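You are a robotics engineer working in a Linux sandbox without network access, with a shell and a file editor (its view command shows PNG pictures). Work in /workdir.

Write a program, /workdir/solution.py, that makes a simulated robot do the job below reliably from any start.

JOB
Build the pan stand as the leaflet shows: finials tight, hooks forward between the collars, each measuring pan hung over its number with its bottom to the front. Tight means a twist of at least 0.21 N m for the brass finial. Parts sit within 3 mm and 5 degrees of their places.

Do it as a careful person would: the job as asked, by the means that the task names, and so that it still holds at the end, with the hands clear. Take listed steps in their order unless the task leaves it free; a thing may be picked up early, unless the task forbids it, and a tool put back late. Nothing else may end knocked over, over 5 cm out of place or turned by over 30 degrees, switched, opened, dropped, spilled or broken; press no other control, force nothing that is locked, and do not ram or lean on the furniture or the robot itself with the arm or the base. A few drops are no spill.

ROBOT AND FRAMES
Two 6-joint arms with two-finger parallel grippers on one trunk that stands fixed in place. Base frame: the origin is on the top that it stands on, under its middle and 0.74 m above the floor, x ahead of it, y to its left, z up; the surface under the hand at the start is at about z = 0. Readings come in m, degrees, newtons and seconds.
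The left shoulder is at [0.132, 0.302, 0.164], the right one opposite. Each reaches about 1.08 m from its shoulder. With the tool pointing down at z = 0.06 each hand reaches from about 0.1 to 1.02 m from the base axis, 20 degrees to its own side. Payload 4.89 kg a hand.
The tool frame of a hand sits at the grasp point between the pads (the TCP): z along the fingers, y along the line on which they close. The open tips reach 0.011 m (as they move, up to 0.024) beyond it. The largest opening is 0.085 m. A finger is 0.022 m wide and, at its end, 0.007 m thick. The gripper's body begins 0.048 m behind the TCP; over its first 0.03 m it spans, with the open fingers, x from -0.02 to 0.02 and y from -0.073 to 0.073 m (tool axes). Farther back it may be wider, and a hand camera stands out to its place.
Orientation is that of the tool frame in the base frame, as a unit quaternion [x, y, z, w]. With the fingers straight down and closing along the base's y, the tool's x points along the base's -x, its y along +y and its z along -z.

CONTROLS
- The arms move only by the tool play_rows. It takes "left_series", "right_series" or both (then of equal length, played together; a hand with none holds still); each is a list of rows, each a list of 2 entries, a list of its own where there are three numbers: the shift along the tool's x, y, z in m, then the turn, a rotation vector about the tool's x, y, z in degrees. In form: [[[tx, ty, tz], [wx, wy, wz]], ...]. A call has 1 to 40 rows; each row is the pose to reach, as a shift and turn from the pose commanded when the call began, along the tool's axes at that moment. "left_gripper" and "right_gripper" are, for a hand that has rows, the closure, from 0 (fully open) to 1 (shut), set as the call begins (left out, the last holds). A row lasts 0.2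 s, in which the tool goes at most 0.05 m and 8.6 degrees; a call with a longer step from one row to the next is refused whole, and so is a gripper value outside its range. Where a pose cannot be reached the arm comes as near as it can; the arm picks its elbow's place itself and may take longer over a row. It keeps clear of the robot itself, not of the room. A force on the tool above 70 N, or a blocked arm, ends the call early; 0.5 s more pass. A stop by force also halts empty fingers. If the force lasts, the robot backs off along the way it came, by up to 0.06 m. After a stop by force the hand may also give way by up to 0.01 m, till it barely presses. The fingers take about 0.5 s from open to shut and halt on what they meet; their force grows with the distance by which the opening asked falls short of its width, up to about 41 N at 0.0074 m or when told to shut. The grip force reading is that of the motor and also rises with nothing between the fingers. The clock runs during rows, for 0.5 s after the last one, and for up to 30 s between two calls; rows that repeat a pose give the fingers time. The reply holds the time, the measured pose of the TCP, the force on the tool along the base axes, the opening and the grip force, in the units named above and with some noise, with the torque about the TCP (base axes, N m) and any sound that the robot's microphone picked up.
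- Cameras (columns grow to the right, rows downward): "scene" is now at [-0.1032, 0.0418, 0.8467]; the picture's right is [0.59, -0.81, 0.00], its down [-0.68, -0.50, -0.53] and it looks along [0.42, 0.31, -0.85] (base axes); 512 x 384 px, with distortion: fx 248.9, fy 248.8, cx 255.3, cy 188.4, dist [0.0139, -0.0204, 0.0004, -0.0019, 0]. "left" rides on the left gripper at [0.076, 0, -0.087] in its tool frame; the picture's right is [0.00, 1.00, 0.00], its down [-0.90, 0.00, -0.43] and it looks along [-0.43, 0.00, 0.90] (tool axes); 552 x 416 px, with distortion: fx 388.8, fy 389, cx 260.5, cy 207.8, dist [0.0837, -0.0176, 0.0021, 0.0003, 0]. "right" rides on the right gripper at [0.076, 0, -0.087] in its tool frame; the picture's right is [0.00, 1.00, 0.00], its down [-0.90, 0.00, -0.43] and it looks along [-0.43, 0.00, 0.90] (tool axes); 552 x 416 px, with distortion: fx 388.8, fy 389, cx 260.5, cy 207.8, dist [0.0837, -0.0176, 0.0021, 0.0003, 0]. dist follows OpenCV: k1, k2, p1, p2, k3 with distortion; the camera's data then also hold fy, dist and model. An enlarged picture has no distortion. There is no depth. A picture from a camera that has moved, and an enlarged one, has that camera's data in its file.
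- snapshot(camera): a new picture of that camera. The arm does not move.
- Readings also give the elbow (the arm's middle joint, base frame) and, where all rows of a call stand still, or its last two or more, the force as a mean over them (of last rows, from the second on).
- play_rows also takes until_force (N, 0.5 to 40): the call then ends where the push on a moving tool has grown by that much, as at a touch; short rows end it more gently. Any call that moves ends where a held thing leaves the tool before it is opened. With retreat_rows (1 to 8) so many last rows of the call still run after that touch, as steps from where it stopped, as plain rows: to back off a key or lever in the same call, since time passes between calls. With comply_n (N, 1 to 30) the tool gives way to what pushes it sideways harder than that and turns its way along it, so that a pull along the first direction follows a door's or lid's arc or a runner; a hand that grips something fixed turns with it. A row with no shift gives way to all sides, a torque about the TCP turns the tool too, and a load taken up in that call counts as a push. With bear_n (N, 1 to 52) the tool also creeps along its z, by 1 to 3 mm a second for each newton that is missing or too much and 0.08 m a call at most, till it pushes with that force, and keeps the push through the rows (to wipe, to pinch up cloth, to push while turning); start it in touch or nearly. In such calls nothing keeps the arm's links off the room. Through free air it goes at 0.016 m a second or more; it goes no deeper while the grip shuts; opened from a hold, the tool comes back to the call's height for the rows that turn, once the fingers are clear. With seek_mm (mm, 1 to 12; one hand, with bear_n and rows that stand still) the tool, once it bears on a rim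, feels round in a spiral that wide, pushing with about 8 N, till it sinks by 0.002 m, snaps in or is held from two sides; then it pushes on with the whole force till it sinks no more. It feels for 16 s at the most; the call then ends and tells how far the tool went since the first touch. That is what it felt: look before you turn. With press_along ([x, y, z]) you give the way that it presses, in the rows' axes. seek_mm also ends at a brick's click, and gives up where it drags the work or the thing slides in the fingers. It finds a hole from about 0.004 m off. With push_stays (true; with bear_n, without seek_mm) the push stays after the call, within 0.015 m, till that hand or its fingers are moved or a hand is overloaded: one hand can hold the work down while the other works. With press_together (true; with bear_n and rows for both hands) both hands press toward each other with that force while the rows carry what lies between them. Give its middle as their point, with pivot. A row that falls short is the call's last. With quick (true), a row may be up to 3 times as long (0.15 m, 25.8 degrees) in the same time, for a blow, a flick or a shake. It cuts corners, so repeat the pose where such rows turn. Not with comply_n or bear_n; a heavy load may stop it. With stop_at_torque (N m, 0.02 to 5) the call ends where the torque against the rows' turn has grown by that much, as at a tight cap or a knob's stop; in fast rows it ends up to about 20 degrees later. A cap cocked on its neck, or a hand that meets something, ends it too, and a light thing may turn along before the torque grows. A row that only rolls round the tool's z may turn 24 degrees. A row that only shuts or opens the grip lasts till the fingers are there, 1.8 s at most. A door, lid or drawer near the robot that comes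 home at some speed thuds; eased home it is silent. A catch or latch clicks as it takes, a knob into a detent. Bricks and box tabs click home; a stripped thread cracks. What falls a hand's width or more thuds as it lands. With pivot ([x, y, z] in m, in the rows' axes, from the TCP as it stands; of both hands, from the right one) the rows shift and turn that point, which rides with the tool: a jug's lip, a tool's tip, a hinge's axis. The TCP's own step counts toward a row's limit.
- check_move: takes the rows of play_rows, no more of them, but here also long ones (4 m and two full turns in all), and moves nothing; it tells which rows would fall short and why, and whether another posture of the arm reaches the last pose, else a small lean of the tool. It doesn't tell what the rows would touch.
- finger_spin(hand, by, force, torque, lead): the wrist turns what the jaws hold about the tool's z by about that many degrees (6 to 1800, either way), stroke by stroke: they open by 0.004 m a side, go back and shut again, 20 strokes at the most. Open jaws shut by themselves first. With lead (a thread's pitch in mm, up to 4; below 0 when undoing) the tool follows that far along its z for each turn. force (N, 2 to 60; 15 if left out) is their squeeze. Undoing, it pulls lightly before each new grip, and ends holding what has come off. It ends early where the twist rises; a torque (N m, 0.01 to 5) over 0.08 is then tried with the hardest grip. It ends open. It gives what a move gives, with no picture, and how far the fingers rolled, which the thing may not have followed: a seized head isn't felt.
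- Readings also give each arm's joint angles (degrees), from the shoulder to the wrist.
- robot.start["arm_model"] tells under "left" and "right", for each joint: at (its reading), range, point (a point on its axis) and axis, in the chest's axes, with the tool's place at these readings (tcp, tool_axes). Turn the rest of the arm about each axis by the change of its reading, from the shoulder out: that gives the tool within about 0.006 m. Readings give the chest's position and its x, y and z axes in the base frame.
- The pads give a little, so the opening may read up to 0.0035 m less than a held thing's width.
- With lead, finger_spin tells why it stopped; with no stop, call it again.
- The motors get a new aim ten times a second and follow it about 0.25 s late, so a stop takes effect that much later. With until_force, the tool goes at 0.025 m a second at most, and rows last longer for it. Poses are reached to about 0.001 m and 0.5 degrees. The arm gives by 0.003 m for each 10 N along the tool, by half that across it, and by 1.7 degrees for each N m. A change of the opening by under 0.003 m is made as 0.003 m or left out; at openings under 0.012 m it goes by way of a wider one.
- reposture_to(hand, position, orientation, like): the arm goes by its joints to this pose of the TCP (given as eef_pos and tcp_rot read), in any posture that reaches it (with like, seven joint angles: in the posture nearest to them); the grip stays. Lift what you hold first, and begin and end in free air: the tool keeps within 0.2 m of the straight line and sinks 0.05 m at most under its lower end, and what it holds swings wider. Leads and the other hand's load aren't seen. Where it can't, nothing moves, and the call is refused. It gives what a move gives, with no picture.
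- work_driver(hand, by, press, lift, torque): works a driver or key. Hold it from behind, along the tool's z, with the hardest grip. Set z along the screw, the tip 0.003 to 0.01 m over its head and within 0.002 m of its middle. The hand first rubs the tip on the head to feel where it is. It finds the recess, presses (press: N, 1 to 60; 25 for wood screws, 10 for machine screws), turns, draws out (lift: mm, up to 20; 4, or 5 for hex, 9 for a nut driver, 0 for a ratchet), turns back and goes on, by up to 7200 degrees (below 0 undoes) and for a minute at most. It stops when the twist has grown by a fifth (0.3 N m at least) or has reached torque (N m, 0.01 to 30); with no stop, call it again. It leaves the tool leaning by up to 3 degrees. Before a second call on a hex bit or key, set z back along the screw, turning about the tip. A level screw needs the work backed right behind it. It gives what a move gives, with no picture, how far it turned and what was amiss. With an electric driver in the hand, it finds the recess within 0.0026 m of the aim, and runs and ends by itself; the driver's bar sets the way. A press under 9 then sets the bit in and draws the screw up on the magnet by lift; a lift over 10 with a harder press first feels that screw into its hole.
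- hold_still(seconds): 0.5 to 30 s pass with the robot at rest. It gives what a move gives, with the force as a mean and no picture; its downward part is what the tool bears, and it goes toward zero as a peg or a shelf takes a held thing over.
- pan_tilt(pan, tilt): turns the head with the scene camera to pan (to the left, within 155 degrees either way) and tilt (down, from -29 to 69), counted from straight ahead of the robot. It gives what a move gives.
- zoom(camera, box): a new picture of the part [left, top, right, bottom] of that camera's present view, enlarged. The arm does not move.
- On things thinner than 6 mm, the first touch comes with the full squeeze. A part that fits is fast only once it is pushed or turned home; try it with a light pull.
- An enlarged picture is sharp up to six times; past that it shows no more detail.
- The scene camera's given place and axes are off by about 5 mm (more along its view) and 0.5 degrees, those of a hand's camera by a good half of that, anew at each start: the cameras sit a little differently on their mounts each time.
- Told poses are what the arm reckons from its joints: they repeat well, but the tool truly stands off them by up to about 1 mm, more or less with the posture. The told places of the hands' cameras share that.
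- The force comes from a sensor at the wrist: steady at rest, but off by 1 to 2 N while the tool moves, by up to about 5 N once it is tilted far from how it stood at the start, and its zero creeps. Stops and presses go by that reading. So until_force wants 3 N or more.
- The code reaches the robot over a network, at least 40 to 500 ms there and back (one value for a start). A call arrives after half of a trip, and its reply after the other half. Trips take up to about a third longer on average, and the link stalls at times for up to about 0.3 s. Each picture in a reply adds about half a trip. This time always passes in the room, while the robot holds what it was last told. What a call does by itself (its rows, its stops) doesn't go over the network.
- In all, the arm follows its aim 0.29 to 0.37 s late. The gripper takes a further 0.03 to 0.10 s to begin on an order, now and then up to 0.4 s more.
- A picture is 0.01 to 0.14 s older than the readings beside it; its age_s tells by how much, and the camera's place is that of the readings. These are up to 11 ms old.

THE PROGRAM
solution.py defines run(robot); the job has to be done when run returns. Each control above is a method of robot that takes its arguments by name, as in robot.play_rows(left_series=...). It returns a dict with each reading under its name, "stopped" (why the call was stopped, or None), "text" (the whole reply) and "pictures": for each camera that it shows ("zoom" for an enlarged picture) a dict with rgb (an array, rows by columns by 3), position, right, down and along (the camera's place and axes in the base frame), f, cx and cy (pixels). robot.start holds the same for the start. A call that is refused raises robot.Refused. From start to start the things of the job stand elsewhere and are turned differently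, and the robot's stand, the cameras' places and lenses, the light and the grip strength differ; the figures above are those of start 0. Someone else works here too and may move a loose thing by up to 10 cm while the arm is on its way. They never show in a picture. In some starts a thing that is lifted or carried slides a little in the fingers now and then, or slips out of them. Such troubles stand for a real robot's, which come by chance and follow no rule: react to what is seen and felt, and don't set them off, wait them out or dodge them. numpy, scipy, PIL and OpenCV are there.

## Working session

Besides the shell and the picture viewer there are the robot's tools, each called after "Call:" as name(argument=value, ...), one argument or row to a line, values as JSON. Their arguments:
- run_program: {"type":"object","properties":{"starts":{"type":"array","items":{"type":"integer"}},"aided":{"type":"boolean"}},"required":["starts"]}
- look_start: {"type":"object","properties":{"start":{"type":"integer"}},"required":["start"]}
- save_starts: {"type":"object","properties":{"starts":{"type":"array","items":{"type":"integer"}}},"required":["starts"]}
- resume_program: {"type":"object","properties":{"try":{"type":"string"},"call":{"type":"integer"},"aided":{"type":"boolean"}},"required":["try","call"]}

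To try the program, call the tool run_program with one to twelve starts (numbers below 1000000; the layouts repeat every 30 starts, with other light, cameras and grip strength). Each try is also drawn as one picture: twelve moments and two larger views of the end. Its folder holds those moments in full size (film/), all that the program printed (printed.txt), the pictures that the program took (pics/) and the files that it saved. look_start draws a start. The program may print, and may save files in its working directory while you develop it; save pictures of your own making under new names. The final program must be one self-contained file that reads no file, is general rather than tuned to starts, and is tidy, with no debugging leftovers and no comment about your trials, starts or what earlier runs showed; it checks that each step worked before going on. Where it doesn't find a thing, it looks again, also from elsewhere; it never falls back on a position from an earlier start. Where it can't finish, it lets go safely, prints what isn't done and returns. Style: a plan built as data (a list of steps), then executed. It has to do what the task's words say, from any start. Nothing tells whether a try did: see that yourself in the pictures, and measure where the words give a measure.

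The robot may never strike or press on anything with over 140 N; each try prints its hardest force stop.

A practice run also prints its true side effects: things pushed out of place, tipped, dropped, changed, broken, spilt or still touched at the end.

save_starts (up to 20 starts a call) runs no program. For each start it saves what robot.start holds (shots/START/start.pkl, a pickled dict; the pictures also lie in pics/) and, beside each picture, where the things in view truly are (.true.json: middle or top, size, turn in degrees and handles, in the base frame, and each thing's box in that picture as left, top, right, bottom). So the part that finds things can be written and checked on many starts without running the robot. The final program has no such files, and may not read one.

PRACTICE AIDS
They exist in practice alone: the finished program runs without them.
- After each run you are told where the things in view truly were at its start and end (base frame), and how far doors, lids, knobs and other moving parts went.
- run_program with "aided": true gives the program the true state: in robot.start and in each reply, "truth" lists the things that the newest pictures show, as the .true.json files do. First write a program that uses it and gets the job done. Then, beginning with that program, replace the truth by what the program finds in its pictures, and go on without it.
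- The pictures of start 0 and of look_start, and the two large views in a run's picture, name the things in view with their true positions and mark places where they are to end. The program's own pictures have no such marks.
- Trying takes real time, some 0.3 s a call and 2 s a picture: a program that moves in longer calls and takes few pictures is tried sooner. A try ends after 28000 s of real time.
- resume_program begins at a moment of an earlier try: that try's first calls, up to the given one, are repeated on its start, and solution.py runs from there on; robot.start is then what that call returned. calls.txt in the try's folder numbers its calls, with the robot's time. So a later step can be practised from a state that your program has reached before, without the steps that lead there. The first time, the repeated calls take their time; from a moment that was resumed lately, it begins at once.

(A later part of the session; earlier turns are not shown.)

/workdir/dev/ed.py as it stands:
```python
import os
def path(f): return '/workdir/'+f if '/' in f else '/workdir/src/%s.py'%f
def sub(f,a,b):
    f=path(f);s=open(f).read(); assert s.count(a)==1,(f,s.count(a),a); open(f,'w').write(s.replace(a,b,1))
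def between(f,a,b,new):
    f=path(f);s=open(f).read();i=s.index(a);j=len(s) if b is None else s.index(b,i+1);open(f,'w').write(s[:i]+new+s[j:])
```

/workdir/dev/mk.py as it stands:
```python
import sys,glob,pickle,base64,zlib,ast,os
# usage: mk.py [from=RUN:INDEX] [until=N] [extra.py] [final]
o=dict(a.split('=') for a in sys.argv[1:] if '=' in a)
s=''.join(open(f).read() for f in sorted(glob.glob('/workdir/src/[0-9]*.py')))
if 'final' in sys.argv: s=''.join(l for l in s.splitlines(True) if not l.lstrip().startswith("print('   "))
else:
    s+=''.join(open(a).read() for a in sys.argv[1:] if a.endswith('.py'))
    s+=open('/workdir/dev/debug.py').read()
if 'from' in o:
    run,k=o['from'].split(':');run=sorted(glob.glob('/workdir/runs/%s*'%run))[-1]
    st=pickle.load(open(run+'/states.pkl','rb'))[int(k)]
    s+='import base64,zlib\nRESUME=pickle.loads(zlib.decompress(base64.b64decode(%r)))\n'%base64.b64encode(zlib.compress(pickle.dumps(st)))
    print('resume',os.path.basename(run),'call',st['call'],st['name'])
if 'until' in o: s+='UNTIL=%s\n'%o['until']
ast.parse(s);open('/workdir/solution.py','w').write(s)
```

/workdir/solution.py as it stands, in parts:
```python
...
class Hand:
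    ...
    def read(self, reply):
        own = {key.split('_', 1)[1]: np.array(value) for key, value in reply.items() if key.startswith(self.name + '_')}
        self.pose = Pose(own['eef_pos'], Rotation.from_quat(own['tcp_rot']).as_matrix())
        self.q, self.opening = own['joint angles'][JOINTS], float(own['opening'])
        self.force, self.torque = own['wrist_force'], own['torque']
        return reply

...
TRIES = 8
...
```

```bash
cd /workdir; sed -n 1,240p src/80_job.py
```

```text
# ---------------------------------------------------------------- the steps

TRIES = 8
SWAY = (4, 3, 0, 0, 0, 0.7)
TIGHT = 0.3
PITCH = 1.25
PECKS = sorted((0.0012 * np.array([i + j / 2, 0.866 * j, 0]) for i in range(-3, 4) for j in range(-3, 4) if abs(i + j) < 4),
               key=lambda offset: round(np.hypot(offset[0], 1.05 * offset[1]), 5))


def grips_from(points, yaws, tilts, openings):
    return [(Pose(point, down(yaw, tilt)), opening)
            for tilt in tilts for yaw in yaws for point in points for opening in openings]


def apart(first, here, second, there):
    """The gap, seen from above, between the main bodies of two parts at two poses; below 0 they overlap."""
    bodies = [(part.solids()[0].half[:2], pose.levelled()) for part, pose in ((first, here), (second, there))]
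    gaps = []
    for (size, pose), (other_size, other) in (bodies, bodies[::-1]):
        seen = pose.inv() @ other
        gaps += list(np.abs(seen.p[:2]) - np.abs(seen.R[:2, :2]) @ other_size - size)
    return max(gaps)


class Builder(Handler):

    def stand(self, foot):
        """The finished stand's posts and rail, on a foot."""
        solids = [block([-10, y - 10, 0], [10, y + 10, 245]) for y in SOCKETS] + [block([-10, -172, 222], [12, 172, 238])]
        return [solid.placed(foot) for solid in solids]

    def choose_site(self):
        """Where the foot has to stand for the arm to get at all of the stand. If need be, the rail's board gives way."""
        kin, here = self.hand.kin, self.foot.pose
        tools = [Pose([0, y, z], down(0)) for y in (-0.16, -0.1, 0, 0.1, 0.16) for z in (0.26, 0.3)]
        sweep = [kin.solve(Pose(kin.points[0] + turn(Z, a) @ [0.45, 0, 0.13], down(a))) for a in range(-40, 70, 6)]

        def arm_room(foot):
            q = [kin.solve(foot @ tool) for tool in tools]
            if any(angles is None for angles in q):
                return -1
            return min(kin.clearance(q, self.fixtures).min(), kin.clearance(sweep, self.stand(foot)).min(), 0.025)

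        def merit(foot):
            shift = max(np.linalg.norm((foot @ [0, y, 0] - here @ [0, y, 0]) * [1, 5, 0]) for y in (-0.16, 0.16))
            gaps = np.minimum([apart(self.foot, foot, board, board.pose) for board in self.boards], 0.008)
            return arm_room(foot) + gaps @ [regard, 2, 2] - 0.03 * shift

        self.site = here
        for regard in (2, 0.15):
            for scale in (2, 2, 1, 1, 0.5, 0.5):
                steps = itertools.product((0, 0.015, -0.015), (0, 0.006, -0.006), (0, 2, -2))
                self.site = max((flat(self.site.p + scale * np.array([x, y, 0]), self.site.yaw + scale * yaw)
                                 for x, y, yaw in steps), key=merit)
            if arm_room(self.site) > 0.016:
                break

    def clear_site(self):
        """Moves the rail's board a little and lays the rail on it, if they are where the foot has to go."""
        board, rail = self.parts['rail board'], self.rail
        if rail.pose is None:
            self.lay_rail()
        if apart(self.foot, self.site, board, board.pose) < 0.004:
            steps = sorted(itertools.product(np.arange(0, 0.036, 0.005), range(-21, 22, 3)), key=lambda s: np.hypot(s[0] / 0.05, s[1] / 30))
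            goal = max((flat(board.pose.p + x * X, board.pose.yaw + yaw) for x, yaw in steps),
                       key=lambda goal: min(apart(self.foot, self.site, board, goal), 0.01))
            if np.abs((board.pose.inv() @ rail.pose @ [[0, -0.07, 0], [0, 0.07, 0]])[:, 0]).max() > 0.02:
                self.study_rail()
                self.lay_rail()
            rail.rest(board, board.pose.inv() @ rail.pose)
            grips = grips_from([[0, y, 0.0205] for y in (0, -0.03, 0.03)], (90, -90), [0], [FULL_OPENING])
            self.drag(board, grips, 0.066, lambda: goal)
            rail.rest(None, rail.pose)
            self.search(rail)
        if apart(self.foot, self.site, rail, rail.pose) < 0.012:
            self.study_rail()
            self.lay_rail()

    def lay_rail(self):
        """Lays the rail on its board."""
        rail, board = self.rail, self.parts['rail board']
        self.look_round()
        for _ in range(4):
            if rail.pose is None:
                self.locate(rail)
            if np.abs((board.pose.inv() @ rail.pose @ [[0, -0.07, 0], [0, 0.07, 0]])[:, 0]).max() < 0.004:
                return
            self.rearrange(rail, lambda pose: True)
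        raise Trouble('the rail is not on its board')

    def slide_foot(self, free):
        """Draws the foot to its site by those of its sockets that are empty."""
        foot = self.foot

        def goal():
            socket, other, there = foot.pose @ [0, y, 0], foot.pose @ [0, -y, 0], self.site @ [0, y, 0]
            swing = np.degrees(np.arctan2(np.cross(socket - other, there - other)[2], (socket - other) @ (there - other)))
            return foot.pose.turned(Z, swing, socket).shifted((there - socket) * [1, 1, 0])

        for _ in range(5):
            off = {y: np.linalg.norm((self.site @ [0, y, 0] - foot.pose @ [0, y, 0]) * [1, 0.5, 0]) for y in free}
            for y in sorted(free, key=lambda y: -off[y]):
                grips = grips_from([[0.002, y, 0.054]], [0], (30, 36, 24, 42), [0.05])
                if off[y] > 0.006 and self.choose(foot, grips):
                    break
            else:
                return
            self.drag(foot, grips, 0.028, goal)

    def insert(self, seat, rim, force):
        """Lowers the held part into a seat. Where it stands on the rim, it is lifted and tried a little aside."""
        for offset in PECKS[:7]:
            self.put(seat.shifted(offset + (rim + 0.004) * Z), until_force=force)
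            if self.lower(seat.shifted(offset), force) < 0.004:
                return
            self.put(seat.shifted(offset + (rim + 0.004) * Z))
        self.put(seat.shifted((rim + 0.03) * Z))
        raise Trouble('the %s does not go into its place' % self.held.name)

    def landed(self, part, base, seat, point=(0, 0, 0), within=0.005):
        """Finds a part if it is lost, and tells whether it has come to rest in its seat."""
        if part.pose is None:
            self.locate(part)
        local = base.pose.inv() @ part.pose
        if self.held is part or np.linalg.norm(local @ point - seat @ point) > within \
                or min(seat.gap(local @ Pose(R=like))[1] for like in part.likes) > 20:
            return False
        part.rest(base, seat)
        return True

    def set_post(self, name, y):
        """Stands a post in the socket at y along the foot."""
        post, foot = self.parts[name], self.foot
        seat = Pose([0, y, FLOOR])
        grips = grips_from([[0, 0, 0.187]], [0], (25, 31, 19, 37), [0.04])
        grips += [(Pose([0, 0, 0.118], down(0, tilt)) @ Pose([0, 0, -back]), 0.034) for back in (0.022, 0.025) for tilt in (60, 52, 68)]
        if self.landed(post, foot, seat):
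            return
        self.take(post, lambda: grips, 0.016, [foot.pose @ seat, foot.pose @ seat.shifted(0.075 * Z)], lift=0.075)
        over = foot.pose @ seat.shifted(0.07 * Z)
        views = self.inspect([over @ Pose([0.012, -0.2 * y, 0.004]), over], (3, 0.4, 3, 0.3, 3, 0.3),
                             [[-0.045, -0.045, -0.03], [0.045, 0.045, 0]], (0.008, 0.016, 0.024, 0.032, 0.04))
        foot.pose = fit(views, FOOT_MARKS, foot.pose, [2, 2, 0, 0, 0, 0.5])
        self.put(over)
        self.insert(foot.pose @ seat, 0.026, 15)
        self.let_go(0.04)
        self.confirm(post, foot, seat)

    def confirm(self, part, base, seat, slack=None, point=(0, 0, 0), within=0.006):
        """Makes sure that a part, or a point of it, has stayed where it was let go."""
        for lean in (None, 30, 50):
            part.rest(base, seat)
            view = self.look() if lean is None else self.look_from(
                camera_over(part.pose.p + part.top * Z, 0.2, lean, side) for side in (0, -45, 45))
            if view and self.refit(part, [view], slack, point) and np.linalg.norm(part.local @ point - seat @ point) < within:
                return
        part.lose()
        raise Trouble('the %s has not stayed in its place' % part.name)

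    def study_rail(self):
        """Finds out how the rail is rolled; afterwards its z runs along the holes."""
        rail = self.rail
        yaw = wrap(rail.pose.yaw, 180)
        views = []
        for leans in ((0, 8, 16), (32, 40, -30)):
            view = self.look_from(camera_over(rail.pose.p, 0.33, lean, yaw, yaw) for lean in leans)
            if view:
                ends = [rail.pose @ [[-0.04, y - 0.05, 0], [0.04, y + 0.05, 0]] for y in (-0.14, 0.14)]
                views += [view] + [self.look(end) for end in ends]
        pose = fit(views, BAR, flat(rail.pose.p, yaw), (6, 6, 6, 2, 18, 2), spreads=(1, 0.5, 0.2, 0, 0))
        pose = fit(views, BAR, rail.unshifted(views, pose), (1, 1, 1, 0.3, 3, 0.3), spreads=(0.3, 0, 0))
        rolls = [pose, pose.nudged([0, 0, 0, 0, -90, 0])]
        holes = [support(views, HOLES, pose) for pose in rolls]
        print('   rail', round(support(views, BAR, pose), 2), pose, holes)
        if support(views, BAR, pose) < rail.enough or max(holes) < 1.5 * min(holes):
            rail.origin = rail.pose
            rail.lose()
            raise Trouble('the holes of the rail are not to be made out')
        rail.pose = rolls[int(np.argmax(holes))]

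    def rail_grips(self):
        side = Pose(R=turn(Y, 90 * (self.rail.pose.R[2, 0] > 0.7)))
        grips = grips_from([[0, 0, 0.0178], [0, 0, 0.02]], (90, -90), (15, 25, 0, -15, 35), (0.032, 0.025))
        return [(side @ grip, opening) for grip, opening in grips]

    def find_stud(self, post):
        """Measures how a post leans and returns the pictures of its top."""
        top = post.pose @ [0, 0, 0.21]
        view = self.look_from(Pose(top + [x, 0, 0.06], down(0, tilt)) for x, tilt in ((0.025, 25), (0.04, 30), (0.06, 35)))
        post.rest(self.foot, Pose([0, np.copysign(0.16, post.local.p[1]), FLOOR]))
        if view:
            views, fingers = [view, self.look(top + [[-0.02, -0.02, 0], [0.02, 0.02, 0]])], view.screens
            view.screens = views[1].screens = fingers + (self.rail.solids() if self.rail.base else [])
            leans = [post.pose.nudged([0, 0, 0, x, y, 0]) for x in (0, 0.7, -0.7) for y in (0, 0.7, -0.7)]
            post.pose = max((fit(views, POST, lean, (0.2, 0.2, 0, 0.4, 0.4, 1)) for lean in leans), key=lambda pose: post.score(views, pose))
            if self.refit(post, views, (0.2, 0.2, 0, 0.3, 0.3, 1)):
                view.screens = views[1].screens = fingers
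                return views
        raise Trouble('the %s is not in its socket' % post.name)

    def rail_is_on(self):
        """Looks at both studs and tells whether they come through the holes of the rail."""
        rail, views = self.rail, [view for post in self.posts for view in self.find_stud(post)]
        if rail.base is None or not self.refit(rail, views, (4, 3, 0, 0, 0, 1.5)):
            return False
        studs = np.array([rail.pose.inv() @ post.pose @ [0, 0, 0.207] for post in self.posts])
        print('   studs', np.round(studs * 1000, 1).tolist())
        return np.abs(np.abs(studs[:, :2]) - [0, 0.16]).max() < 0.0045

    def set_rail(self):
        """Lowers the rail onto the studs. If an end comes down on a tip, the rail tips over to the other end, whose
        post has play enough to follow while the first end is tried a little aside."""
        hand, rail, foot = self.hand, self.rail, self.foot
        seat = foot.pose @ Pose([0, 0, FLOOR + 0.207])
        over = seat.shifted(0.045 * Z)
        if self.held is not rail:
            if rail.pose is None and not self.landed(rail, foot, foot.pose.inv() @ seat, within=0.012):
                self.lay_rail()
            if self.rail_is_on():
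                return
            if rail.base is None:
                self.study_rail()
        self.take(rail, self.rail_grips, 0.014, [seat, over], slack=(8, 8, 1, 0.15, 0.15, 0.4))
        self.inspect([over @ Pose([0.015, 0.01, 0.005]), over], (3, 0.4, 1.5, 0.3, 0, 0.3))
        # Its rounded edges make the rail look a little farther from the camera than it is.
        self.grip = self.grip.shifted(0.0014 * unit(self.mount.p - self.grip.p))
        a, b = (post.pose @ [0, 0, 0.222] for post in self.posts)
        level = flat([*(a + b)[:2] / 2, seat.p[2]], np.degrees(np.arctan2(a[0] - b[0], b[1] - a[1])))
        pose, axis, height = level, level.R[:, 0], 0.026
        for offset in PECKS:
            self.put(pose.shifted(offset + height * Z))
            idle = hand.torque
            stopped = pose is level and self.put(pose.shifted(offset + 0.014 * Z), 0.015, until_force=7)
            tipping = (hand.torque - idle) @ axis
            short = 0.022 if stopped else self.lower(pose.shifted(offset), 8)
            print('   peck', offset * 1000, round(tipping, 2), round(short * 1000, 1), hand.force)
            if short < 0.005:
```

```bash
cd /workdir; sed -n 241,460p src/80_job.py; cat dev/debug.py
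```

```text
                break
            if short < 0.016 and pose is level:
                pose = level.turned(axis, 3.5 * np.sign(tipping))
                self.put(pose.shifted(offset + (short + 0.001) * Z))
            height = short + 0.005
            self.put(pose.shifted(offset + height * Z))
        else:
            self.put(pose.shifted(0.045 * Z))
            raise Trouble('the rail does not go onto the studs')
        if offset.any():
            self.put(level.shifted(0.003 * Z), 0.01)
            self.lower(level, 8)
        self.let_go(0.03)
        self.confirm(rail, foot, foot.pose.inv() @ seat, SWAY, within=0.012)
        if not self.rail_is_on():
            raise Trouble('a stud does not come through the rail')

    def start_finial(self, finial, post, grips):
        """Sets a finial on the tip of a stud."""
        if self.held is not finial:
            self.find_stud(post)
        tip = flat(post.pose @ [0, 0, 0.222])
        over = tip.shifted(0.014 * Z)
        self.take(finial, lambda: grips, 0.028, [tip.shifted(-0.008 * Z), tip.shifted(0.03 * Z)])
        self.inspect([over @ Pose([0.025, 0.012, 0.005]), over], (3, 0.4, 1.5, 0.3, 0.5, 0.3),
                     [[-0.025, -0.025, 0], [0.025, 0.025, 0.02]])
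        self.put(tip.shifted(0.004 * Z), until_force=5)
        short = self.lower(tip.shifted(-0.002 * Z), 5)
        print('   short', short, self.hand.force)
        if abs(short) > 0.004:
            self.put(over)
            raise Trouble('the %s does not meet its stud' % finial.name)

    def spin(self, by):
        """Turns what is between the fingers along the thread and tells whether it has become tight."""
        hand = self.hand
        reply = hand.read(self.robot.finger_spin(hand='left', by=by, force=15, torque=TIGHT, lead=float(np.copysign(PITCH, by))))
        hand.aim = hand.pose
        return 'twist' in (reply['stopped'] or '')

    def set_finial(self, name, post):
        """Screws a finial down on a stud."""
        hand, finial, post = self.hand, self.parts[name], self.parts[post]
        grips = grips_from([[0, 0, 0.0262]], (0, 45, -45, 90, -90), [0], [0.05])
        seat = Pose([0, 0, 0.214])
        if self.landed(finial, post, seat, within=0.012):
            self.reach(finial, lambda: grips, slack=(2, 2, 4, 0, 0, 0))
        else:
            self.start_finial(finial, post, grips)
        home = self.foot.pose @ (post.local.p + seat.p + grips[0][0].p)
        for _ in range(6):
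            tight = self.spin(1200)
            print('   spun', hand.pose.p - home, hand.force)
            if tight or hand.pose.p[2] < home[2] - 0.005:
                break
            hand.line(Pose([*home[:2], hand.aim.p[2]], hand.aim.R), 0.02)
        if tight and hand.pose.p[2] > home[2] + 0.003:
            self.spin(-1800)
            tight = False
        self.let_go(0.045, 0.04)
        self.confirm(finial, post, seat, (2, 2, 3, 0, 0, 0))
        if not tight:
            raise Trouble('the %s is not tight' % name)

    def set_hook(self, y):
        """Lowers a hook between two collars. It is held by the fingers' corners, which fit between them too."""
        rail, seat = self.rail, Pose([0, y, 0.0092])
        grips = [(Pose(R=down(yaw, tilt)) @ Pose([0.0022, 0, -0.0165]), 0.032) for tilt in (35, 28) for yaw in (90, -90)]
        goals = [rail.pose @ seat, rail.pose @ seat.shifted(0.04 * Z)]
        spare = sorted((hook for hook in self.hooks[::-1] if hook.base is not rail),
                       key=lambda hook: (hook.tries // TRIES, hook.pose is not None))
        hook = self.held or next((hook for hook in spare if hook.tries < TRIES
                                  and (hook.pose is None or self.choose(hook, grips, goals, [rail]))), spare[0])
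        hook.tries += 1
        if self.landed(hook, rail, seat):
            return
        self.take(hook, lambda: grips, 0.019, goals, [rail], lift=0.04)
        over = rail.pose @ seat.shifted([0.002, 0, 0.034])
        views = self.inspect([over @ Pose([0.018, 0.01, 0.004]), over], (2.5, 0, 0, 0, 0, 0),
                             [[-0.025, -0.02, 0], [0.04, 0.02, -0.05]], (), 0.12)
        # The saddle's far edge is rounded and looks a little nearer to its middle than it is.
        self.grip = self.grip.shifted([0.0004, 0, 0.0003])
        if not self.refit(rail, views, SWAY):
            raise Trouble('the rail is not to be seen under the hook')
        self.set_down(rail.pose @ seat)
        self.let_go(0.032)
        self.refit(rail, [self.look()], SWAY)
        self.confirm(hook, rail, seat, (1, 3, 2, 1, 2, 2))

    def hook_at(self, y):
        return next((hook for hook in self.hooks if hook.base is self.rail and abs(hook.local.p[1] - y) < 0.01), None)

    def find_wire(self, hook):
        """Measures how a hook sits on the rail."""
        rail = self.rail
        for lean in (45, 55, 35):
            view = self.look_from([camera_over(hook.pose @ (WIRE[2] / 1000), 0.17, lean, rail.pose.yaw, rail.pose.yaw)])
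            views = view and [view, self.look(hook.pose @ [[0, -0.04, 0.01], [0.04, 0.04, -0.055]])]
            if view and self.refit(rail, views, SWAY) and self.refit(hook, views, (0.3, 2, 0.3, 1, 2, 2)):
                print('   seen', hook.local)
                return
        hook.likely = [hook.pose]
        hook.lose()
        raise Trouble('the %s is not to be seen on the rail' % hook.name)

    def find_pans(self):
        for name in PANS:
            if self.parts[name].pose is None:
                self.search(self.parts[name], self.parts['pan board'].pose.p, (0.26, 0.22))

    def hang_pan(self, name, y):
        """Threads a pan's ring onto the wire of the hook at y along the rail."""
        hand, pan, rail = self.hand, self.parts[name], self.rail
        if not self.hook_at(y):
            self.set_hook(y)
        hook = self.hook_at(y)
        radius, depth = np.array(PANS[name]) / 1000
        ring = np.array([radius + HANDLE / 1000, 0, 0.0015 - depth])
        low, tip = WIRE[2:] / 1000
        way = unit(tip - low)

        def hung(point, lean):
            R = turn(Y, -lean) @ np.array([Z, -Y, X]).T
            return hook.pose @ Pose(point - R @ ring, R)

        hanging = hook.pose.inv() @ hung(low - [0.0035, 0, 0.0035], -370 * depth)
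        if self.landed(pan, hook, hanging, ring, 0.008):
            return
        if self.held is not pan:
            self.find_wire(hook)
        grips = [(Pose([0, 0, 0.015 - depth], down(yaw, tilt)) @ Pose((0.007 - finger_tip(2 * radius)) * Z), 2 * radius + 0.018)
                 for tilt in (12, 0, 24, -12) for yaw in (150, -150, 130, -130, 170, -170, 110, -110)]
        self.take(pan, lambda: grips, 2 * radius, [hook.pose @ hanging, hung(tip + 0.02 * way, 12)], [hook])
        print('   width', hand.opening)
        before = hung(tip + 0.015 * way, 12)
        self.inspect([before.shifted([0.025, 0.012, 0.012]), before], (3, 0.4, 2, 1.5, 3, 1.5),
                     ring + [[-0.03, -0.03, 0], [0.03, 0.03, 0]])
        threading = [hung(tip + 0.005 * way, 12), hung(tip - 0.008 * way, 12), hung(low + 0.001 * way, 5), hung(low, -8)]
        seat = hung(low - 0.004 * Z, -8)
        passed = list(itertools.takewhile(lambda pose: not self.put(pose, 0.02, until_force=5), threading))
        short = self.lower(seat, 4) if len(passed) > 2 else 1
        print('   short', short, hand.force)
        if not -0.003 < short < 0.0055:
            for pose in passed[::-1] + [before]:
                self.put(pose, 0.02)
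            raise Trouble('the ring of the %s does not go over the wire' % name)
        self.let_go(2 * radius + 0.014)
        self.confirm(pan, hook, hanging, (2, 2, 2, 3, 4, 4), ring)

    def check_pans(self):
        """Looks at the whole stand and notes any pan that has come off meanwhile."""
        self.withdraw()
        for pan in map(self.parts.get, PANS):
            if pan.base and self.gone(pan):
                pan.likely = [pan.pose]
                pan.lose()

    def withdraw(self):
        """Sets down what is still held and takes the open hand well away, to where its camera has the stand in view."""
        if self.held:
            self.put_back()
        foot = self.foot.pose or Pose([0.3, self.hand.pose.p[1], 0])
        for lean, distance in itertools.product((50, 60, 40), (0.4, 0.35)):
            away = camera_over(foot.p + 0.15 * Z, distance, lean, foot.yaw, foot.yaw)
            if self.room(away, FULL_OPENING) > ROOM and self.hand.route(away, FULL_OPENING):
                return self.hand.go(away, opening=FULL_OPENING)


def attempt(builder, name, step, *arguments):
    try:
        step(*arguments)
        return True
    except (Trouble, ValueError, builder.robot.Refused) as trouble:
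        print('%s: %s' % (name, trouble))
        if isinstance(trouble, Slipped):
            builder.forget()
        return False


def execute(builder, plan):
    """Tries each step several times; after every second try, what is still held is put back."""
    done = {name: False for name, *_ in plan}
    for name, needed, *action in plan:
        for count in range(TRIES):
            done[name] = attempt(builder, name, *action)
            if done[name]:
                break
            if builder.held and count % 2:
                attempt(builder, 'putting back', builder.put_back)
        if needed and not done[name]:
            break
    attempt(builder, 'withdrawing', builder.withdraw)
    undone = [name for name in done if not done[name]]
    print('Not done: ' + ', '.join(undone) if undone else 'The pan stand is built.')


def run(robot):
    builder = Builder(robot)
    look = ('looking round', False, builder.look_round)
    # Each step: its name, whether all that follow depend on it, the action and its arguments.
    plan = [('clearing the way', True, builder.park_right_arm),
            ('finding the wall', True, builder.find_wall),
            ('finding the parts', True, builder.survey),
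            ('calibrating the camera', True, builder.calibrate),
            ('choosing a site', True, builder.choose_site),
            ('clearing the site', True, builder.clear_site),
            ('foot', True, builder.slide_foot, (-0.16, 0.16)), look,
            ('post 1', True, builder.set_post, 'post 1', -0.16),
            ('foot', True, builder.slide_foot, (0.16,)), look,
            ('post 2', True, builder.set_post, 'post 2', 0.16), look,
            ('rail', True, builder.set_rail), look,
            ('finial 1', False, builder.set_finial, 'finial 1', 'post 2'),
            ('finial 2', False, builder.set_finial, 'finial 2', 'post 1'), look]
    plan += [('hook %d' % k, False, builder.set_hook, y / 1000) for k, y in enumerate(SEATS, 1)]
    pans = [(name, False, builder.hang_pan, name, y / 1000) for name, y in zip(PANS, SEATS)]
    plan += [('finding the pans', False, builder.find_pans), look, *pans, ('checking the pans', False, builder.check_pans), *pans]
    execute(builder, plan)


# ---- dev only
import pickle,time,traceback
import warnings;warnings.filterwarnings('ignore',message='Gimbal')
Pose.__repr__=lambda self:'%s mm %s deg' % (np.round(self.p * 1000, 1), np.round(Rotation.from_matrix(self.R).as_euler('ZYX', degrees=True), 2))
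np.set_printoptions(precision=4,suppress=True,linewidth=200)
T0=[time.time()];CAP=[3600];READ={};LAST=[None];LOG=[];STEP=[''];NCALL=[0];TRUTH={}
_fit,_score,_look=fit,Part.score,Bench.look
def _plain(shape): return [(s.kind,s.pose.p,s.pose.R,s.half,s.drawn) for s in shape]
def look(self,at=None):
    v=_look(self,at);v.n=len(LOG);LAST[0]=v
    LOG.append(dict(truth=TRUTH.get('now'),step=STEP[0],call=NCALL[0],rgb=cv2.imencode('.png',v.rgb)[1],pose=(v.pose.p,v.pose.R),tool=(v.tool.p,v.tool.R),f=v.f,centre=v.centre,dist=v.dist,opening=self.hand.opening,fits=[],held=self.held and self.held.name,grip=self.grip and (self.grip.p.copy(),self.grip.R),
      parts={n:(p.pose.p,p.pose.R) for n,p in self.parts.items() if p.pose is not None}))
    return v
Bench.look=look
def fit(views,shape,pose,*a,**k):
    out=_fit(views,shape,pose,*a,**k)
    for v in views:
        if hasattr(v,'n') and len(LOG[v.n]['fits'])<12: LOG[v.n]['fits'].append((_plain(shape),(pose.p,pose.R),(out.p,out.R),_plain(v.screens)))
    return out
_refit,_spot=Bench.refit,Bench.spot
def refit(self,part,views,*a,**k):
    before=part.pose;S=[]
    def sc(s,vs,p): r=_score(s,vs,p);S.append((r,p));return r
    Part.score=sc;ok=_refit(self,part,views,*a,**k);Part.score=_score
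    print('   refit',part.name,[v.n for v in views],'%.2f'%S[0][0],'' if ok else 'FAILED',before.inv()@S[0][1]);return ok
def spot(self,part,views,*a,**k):
    S=[]
    def sc(s,vs,p): r=_score(s,vs,p);S.append(r);return r
    Part.score=sc;ok=_spot(self,part,views,*a,**k);Part.score=_score
    print('   spot',part.name,[v.n for v in views],np.round(sorted(S)[::-1][:3],2),part.pose if ok else 'FAILED');return ok
Bench.refit,Bench.spot=refit,spot
def true_of(part,entries,point=None):
    key={'hook':'saddle','fini':'finial','post':'post','rail':'brass rail'}.get(part.name[:4],'measuring')
    T={tuple(t['centre']):t for e in entries for t in e['truth'] or [] if key in t['name'] and (t['centre'][2]<0.1 or key=='post') and (point is None or np.linalg.norm(t['centre']-point)<0.1)}
    return ' '.join('TRUE(%.0f %.0f %.0f t%s)'%(*np.array(c)*1000,t['tilt']) for c,t in T.items())
_changes=Finder.changes
def changes(self,part):
    n=len(LOG);r=_changes(self,part);print('   changes',n,true_of(part,LOG[n:]));return r
Finder.changes=changes
_gone=Handler.gone
def gone(self,part):
    r=_gone(self,part)
    if r: print('   GONE',part.name,len(LOG)-1)
    if STEP[0].startswith('check'):
        sh,p0,p1,scr=LOG[-1]['fits'][-1];v=LAST[0];print('   check',part.name,len(agreement(v,part.shape,Pose(*p1))),'%.2f'%support([v],part.shape,Pose(*p1)))
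    return r
Handler.gone=gone
_study=Finder.study
def study(self,part,point):
    n=len(LOG);t=time.time();s,p=_study(self,part,point)
    for e in LOG[n:] if p else (): e['fits']=[(_plain(part.shape),(p.p,p.R),(p.p,p.R),[])];e['study']=(part.name,point)
    print('   study',part.name,np.round(point*1000),list(range(n,len(LOG))),'%.2f'%s,p,'up',p and np.round(p.R[2],2),'mid',p and np.round(p@part.middle*1000),true_of(part,LOG[n:],point));return s,p
Finder.study=study
_inspect=Handler.inspect
def inspect(self,*a,**k):
    before=self.grip;S=[]
    def sc(s,vs,p): r=_score(s,vs,p);S.append(r);return r
    Part.score=sc
    try: return _inspect(self,*a,**k)
    finally:
        Part.score=_score;print('   inspect',len(LOG)-1,np.round(S,2),self.grip and before.inv()@self.grip)
Handler.inspect=inspect
class Spy:
    def __init__(s,r): s.r=r;s.start=r.start;s.Refused=r.Refused;s.clock=0
    def __getattr__(s,n):
        def call(**k):
            if time.time()-T0[0]>CAP[0]: print('   TIME CAP');raise SystemExit
            NCALL[0]+=1;r=getattr(s.r,n)(**k);s.clock=r.get('clock',s.clock);TRUTH['now']=r.get('truth') or [];READ.update({k:v for k,v in r.items() if k.startswith(('left_','right_'))})
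            t=r['text'].split('clock')[0].strip() if n not in('snapshot','zoom') else ''
            if r.get('stopped') or n in('finger_spin',) or 'seek_mm' in k or any(w in r['text'] for w in('leant','out of reach','sound','heard','click','thud')): print('   #%d %s'%(NCALL[0],n),'|',brief(r['text']))
            return r
        return call
def brief(t):
    return ' '.join(l for l in t.split('\n') if not l.startswith(('left_','right_','chest','head','clock','left joints','right joints')))[:500].replace('the force on the tool changed by as much as was asked; the commanded pose now lies on the row\'s line, as far along as the tool got','touch')
PARKED={'right_eef_pos':[0.48,-0.45,0.33],'right_tcp_rot':[0,1,0,0],'right_joint angles':[-22.6,-12.6,0,103.6,91,90,-22.6],'right_opening':0.0853,'right_wrist_force':[0,0,0],'right_torque':[0,0,0]}
_run=run;_execute=globals().get('execute')
def run(robot):
    t0=time.time();spy=Spy(robot)
    if RESUME: spy.start={'left_torque':[0,0,0],**PARKED,**RESUME['start'],**RESUME['reply'],'pictures':{'left':RESUME['lens']}}
    START[0]=spy.start;READ.update({k:v for k,v in spy.start.items() if k.startswith(('left_','right_'))})
    import sys,io
    out=sys.stdout;sys.stdout=buf=io.StringIO()
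    try: _run(spy)
    except Exception: print(traceback.format_exc())
    sys.stdout=out;open('notes.txt','w').write(buf.getvalue());print(STEP[0],'|',buf.getvalue().strip().split('\n')[-1][:200])
    print('END clock %.0f real %.0f calls %d pics %d'%(spy.clock,time.time()-t0,NCALL[0],len(LOG)))
    pickle.dump(LOG,open('log.pkl','wb'))
def _state(b):
    P=lambda p:None if p is None else (p.p,p.R)
    d={k:P(v) for k,v in vars(b).items() if isinstance(v,Pose)}
    other={k:v for k,v in vars(b).items() if isinstance(v,(int,float,str,bool,np.floating))}
    return dict(poses=d,other=other,parts={n:P(p.pose) for n,p in b.parts.items()},bases={n:p.base and p.base.name for n,p in b.parts.items()},origins={n:P(p.origin) for n,p in b.parts.items()},before=[LOG[v.n] for v in b.before] if KEEP[0] else [],fixtures=_plain(b.fixtures),aim=P(b.hand.aim),held=b.held and b.held.name,
      start={k:v for k,v in START[0].items() if k in('arm_model','chest position')},lens={k:(np.zeros((416,552,3),np.uint8) if k=='rgb' else v) for k,v in START[0]['pictures']['left'].items()},
      reply=dict(READ),call=NCALL[0])
_forget=Handler.forget;STOP=[False];KEEP=[False]
def forget(b):
    print('   SLIP',b.held.name,'hand',b.hand.pose,'part',b.hand.pose@b.grip,'from',b.held.origin)
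    _forget(b);KEEP[0]=True;STATES[100+len([k for k in STATES if k>99])]=dict(_state(b),index=INDEX[0],name='slip');KEEP[0]=False;pickle.dump(STATES,open('states.pkl','wb'))
    if STOP[0]: raise SystemExit
Handler.forget=forget;INDEX=[0]
START=[None];RESUME=None;UNTIL=None;STATES={}
def execute(b,plan):
    first=0
    if RESUME:
        first=RESUME['index'];NCALL[0]=RESUME['call']
        for k,v in RESUME['poses'].items(): setattr(b,k,Pose(*v))
        for k,v in RESUME['other'].items(): setattr(b,k,v)
        for k,v in RESUME['parts'].items(): b.parts[k].pose=v and Pose(*v)
        for k,v in RESUME['bases'].items():
            if v: b.parts[k].rest(b.parts[v],b.parts[v].pose.inv()@b.parts[k].pose)
        for k,v in RESUME.get('origins',{}).items(): b.parts[k].origin=v and Pose(*v)
        for e in RESUME.get('before',[]):
            R=e['pose'][1];v=View(dict(rgb=cv2.imdecode(e['rgb'],1),position=e['pose'][0],right=R[:,0],down=R[:,1],along=R[:,2],f=e['f'][0],fy=e['f'][1],cx=e['centre'][0],cy=e['centre'][1],dist=e['dist']));v.tool=Pose(*e['tool']);v.n=len(LOG);LOG.append(e);b.before.append(v)
        b.fixtures=[Solid(k,Pose(p,R),h,d) for k,p,R,h,d in RESUME['fixtures']];b.hand.aim=Pose(*RESUME['aim']);b.idle=b.other.solids()
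        if RESUME['held']: b.hold(b.parts[RESUME['held']],b.grip)
    def wrapped(index,name,step):
        def f(*args):
            if index not in STATES: STATES[index]=dict(_state(b),index=index,name=name);pickle.dump(STATES,open('states.pkl','wb'))
            if UNTIL is not None and index>=UNTIL: raise SystemExit
            INDEX[0]=index;STEP[0]=name;print('== %d %s #%d t=%.0f'%(index,name,NCALL[0],b.robot.clock))
            step(*args)
            if 'site' in name: print('   foot',b.foot.pose,'site',b.site,'wall',b.wall,'mount',CAMERA.inv()@b.mount)
        return f
    plan=[(name,need,wrapped(k,name,step),*args) for k,(name,need,step,*args) in enumerate(plan)][first:]
    try:
        if _execute: _execute(b,plan)
        else:
            for name,step,*args in plan: step(*args)
        STATES[first+len(plan)]=dict(_state(b),index=first+len(plan),name='end');pickle.dump(STATES,open('states.pkl','wb'))
    except SystemExit: pass
```

```bash
cd /workdir/dev; python3 mk.py final; cd ..; wc solution.py; grep -n "print(" solution.py; python3 -m pyflakes solution.py 2>&1 | head; python3 - <<'E'
import ast
src=open('/workdir/solution.py').read()
t=ast.parse(src)
# unused locals and unused top-level names
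names=[n.id for n in ast.walk(t) if isinstance(n,ast.Name) and isinstance(n.ctx,ast.Load)]+[n.attr for n in ast.walk(t) if isinstance(n,ast.Attribute) and isinstance(n.ctx,ast.Load)]
for f in ast.walk(t):
    if isinstance(f,(ast.FunctionDef,ast.ClassDef)):
        if f.name not in names and not f.name.startswith('__'): print('unused def',f.name)
    if isinstance(f,ast.FunctionDef):
        st={n.id for n in ast.walk(f) if isinstance(n,ast.Name) and isinstance(n.ctx,ast.Store)}|{a.arg for a in f.args.args}
        ld={n.id for n in ast.walk(f) if isinstance(n,ast.Name) and isinstance(n.ctx,ast.Load)}
        u=st-ld-{'_','self'}
        if u: print(f.name,u)
for n in t.body:
    if isinstance(n,ast.Assign):
        for x in ast.walk(n.targets[0]):
            if isinstance(x,ast.Name) and x.id not in names: print('unused const',x.id)
st={n.attr for n in ast.walk(t) if isinstance(n,ast.Attribute) and isinstance(n.ctx,ast.Store)}
print('unused attrs',st-set(names))
print(max(len(l) for l in src.splitlines()))
E
```

```text
  2135  14768 115436 solution.py
2092:        print('%s: %s' % (name, trouble))
2112:    print('Not done: ' + ', '.join(undone) if undone else 'The pan stand is built.')
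python3.13: No module named pyflakes
unused def run
scan {'score'}
hang_pan {'rail', 'hand'}
unused attrs set()
142
```

```bash
cd /workdir/dev; cp -r ../src src_bak11; cat > e_t1.py <<'E'
from ed import *
sub('80_job',"        hand, pan, rail = self.hand, self.parts[name], self.rail\n","        pan = self.parts[name]\n")
sub('80_job',"        print('   width', hand.opening)\n","        print('   width', self.hand.opening)\n")
sub('80_job',"        print('   short', short, hand.force)\n        if not -0.003","        print('   short', short, self.hand.force)\n        if not -0.003")
E
PYTHONPATH=. python3 e_t1.py
python3 - <<'E'
s=open('mk.py').read()
s=s.replace("""if not l.lstrip().startswith("print('   "))\n""","""if not l.lstrip().startswith("print('   "));import re;s=re.sub(r'\\n+(# -{20})',r'\\n\\n\\n\\1',s).rstrip()+'\\n'\n""")
open('mk.py','w').write(s)
E
python3 mk.py final; cd ..; grep -n -B3 -A1 '^# ----' solution.py | cut -c1-90 | head -60; sed -n '/def hang_pan/,/def check_pans/p' solution.py | grep -n -E 'hand|rail'
```

```text
22-    """What the hand held has left it."""
23-
24-
25:# ---------------------------------------------------------------- geometry
26-
--
107-    return np.c_[np.linspace(a, b, count), np.full(count, radius)]
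108-
109-
110:# ---------------------------------------------------------------- shapes and their ed
111-
--
231-    return rows[~np.any([solid.hides(rows[:, :3], eye) for solid in shape], axis=0)]
232-
233-
234:# ---------------------------------------------------------------- the arms' model
235-
--
340-        return room
341-
342-
343:# ---------------------------------------------------------------- moving an arm
344-
--
510-            raise Trouble('the arm fell short of %s' % goal.p.round(3))
511-
512-
513:# ---------------------------------------------------------------- pictures
514-
--
744-        return found
745-
746-
747:# ---------------------------------------------------------------- the parts (shapes i
748-
--
885-    return {part.name: part for part in parts + pans}
886-
887-
888:# ---------------------------------------------------------------- knowing where thing
889-
--
1090-        raise Trouble('the pictures of the foot do not agree')
1091-
1092-
1093:# ---------------------------------------------------------------- finding what has f
1094-
--
1233-        self.before = views or self.before
1234-
1235-
1236:# ---------------------------------------------------------------- taking and carryin
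1237-
--
1686-        return views
1687-
1688-
1689:# ---------------------------------------------------------------- the steps
1690-
2:        """Threads a pan's ring onto the wire of the hook at y along the rail."""
```

```bash
cd /workdir/runs; for d in 040_* 041_* 045_* 047_* 048_* 049_*; do n=$(grep -v -E '^(   |==|The pan)' $d/notes.txt | wc -l); e=$(grep -h END $d/printed.txt | cut -c5-40); l=$(tail -1 $d/notes.txt | cut -c1-50); [ $n -gt 3 ] && echo "$d troubles=$n $e | $l"; done
```

```text
040_start163 troubles=18 clock 253 real 1279 calls 77 pics 26 | 
040_start169 troubles=9 clock 1677 real 1566 calls 691 pics  | Not done: 80 ml pan
040_start173 troubles=7 clock 2116 real 1900 calls 823 pics  |    TIME CAP
041_start176 troubles=52 clock 1966 real 1328 calls 900 pics  | Not done: hook 1, hook 2, hook 3, hook 4, 25 ml pa
041_start178 troubles=4 clock 2580 real 2094 calls 922 pics  | The pan stand is built.
041_start182 troubles=13 clock 2055 real 1666 calls 716 pics  | Not done: hook 4, 80 ml pan
041_start184 troubles=7 clock 1413 real 1116 calls 544 pics  | Not done: finial 1
045_start189 troubles=4 clock 1479 real 1203 calls 610 pics  | The pan stand is built.
045_start191 troubles=7 clock 51 real 109 calls 13 pics 4 | Not done: calibrating the camera, choosing a site,
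045_start192 troubles=7 clock 1930 real 1601 calls 734 pics  | Not done: 80 ml pan
047_start199 troubles=5 clock 2938 real 2156 calls 923 pics  | The pan stand is built.
047_start202 troubles=4 clock 1819 real 1351 calls 743 pics  | The pan stand is built.
048_start1000 troubles=4 clock 1447 real 1107 calls 632 pics  | The pan stand is built.
048_start1009 troubles=5 clock 2131 real 1713 calls 849 pics  | The pan stand is built.
048_start1011 troubles=82 clock 1300 real 2542 calls 483 pics  | Not done: hook 3, hook 4, 25 ml pan, 40 ml pan, 60
048_start1014 troubles=4 clock 1990 real 1582 calls 726 pics  | The pan stand is built.
048_start1017 troubles=9 clock 952 real 715 calls 431 pics 88 | Not done: post 2, rail, finial 1, finial 2, hook 1
048_start1020 troubles=6 clock 1837 real 1395 calls 762 pics  | The pan stand is built.
048_start1022 troubles=38 clock 4096 real 3600 calls 1404 pics |    TIME CAP
048_start1025 troubles=4 clock 1505 real 1138 calls 600 pics  | The pan stand is built.
048_start1027 troubles=5 clock 1857 real 1426 calls 704 pics  | The pan stand is built.
048_start1028 troubles=13 clock 3757 real 3601 calls 1162 pics |    TIME CAP
049_start210 troubles=4 clock 1648 real 1265 calls 640 pics  | The pan stand is built.
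```

```bash
cd /workdir/dev; cat > e_t2.py <<'E'
from ed import *
sub('80_job','''    """Tries each step several times; after every second try, what is still held is put back."""
    done = {name: False for name, *_ in plan}
    for name, needed, *action in plan:
        for count in range(TRIES):
''','''    """Tries each step several times, but only twice once two steps have been given up.
    After every second try, what is still held is put back."""
    done, given_up = {name: False for name, *_ in plan}, 0
    for name, needed, *action in plan:
        for count in range(TRIES if given_up < 2 else 2):
''')
sub('80_job','''        if needed and not done[name]:
            break
''','''        given_up += not done[name]
        if needed and not done[name]:
            break
''')
E
PYTHONPATH=. python3 e_t2.py; python3 mk.py final; cd ..; sed -n '/^def execute/,$p' solution.py; cp solution.py dev/final_050.py
```

```text
def execute(builder, plan):
    """Tries each step several times, but only twice once two steps have been given up.
    After every second try, what is still held is put back."""
    done, given_up = {name: False for name, *_ in plan}, 0
    for name, needed, *action in plan:
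        for count in range(TRIES if given_up < 2 else 2):
            done[name] = attempt(builder, name, *action)
            if done[name]:
                break
            if builder.held and count % 2:
                attempt(builder, 'putting back', builder.put_back)
        given_up += not done[name]
        if needed and not done[name]:
            break
    attempt(builder, 'withdrawing', builder.withdraw)
    undone = [name for name in done if not done[name]]
    print('Not done: ' + ', '.join(undone) if undone else 'The pan stand is built.')


def run(robot):
    builder = Builder(robot)
    look = ('looking round', False, builder.look_round)
    # Each step: its name, whether all that follow depend on it, the action and its arguments.
    plan = [('clearing the way', True, builder.park_right_arm),
            ('finding the wall', True, builder.find_wall),
            ('finding the parts', True, builder.survey),
            ('calibrating the camera', True, builder.calibrate),
            ('choosing a site', True, builder.choose_site),
            ('clearing the site', True, builder.clear_site),
            ('foot', True, builder.slide_foot, (-0.16, 0.16)), look,
            ('post 1', True, builder.set_post, 'post 1', -0.16),
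            ('foot', True, builder.slide_foot, (0.16,)), look,
            ('post 2', True, builder.set_post, 'post 2', 0.16), look,
            ('rail', True, builder.set_rail), look,
            ('finial 1', False, builder.set_finial, 'finial 1', 'post 2'),
            ('finial 2', False, builder.set_finial, 'finial 2', 'post 1'), look]
    plan += [('hook %d' % k, False, builder.set_hook, y / 1000) for k, y in enumerate(SEATS, 1)]
    pans = [(name, False, builder.hang_pan, name, y / 1000) for name, y in zip(PANS, SEATS)]
    plan += [('finding the pans', False, builder.find_pans), look, *pans, ('checking the pans', False, builder.check_pans), *pans]
    execute(builder, plan)
```

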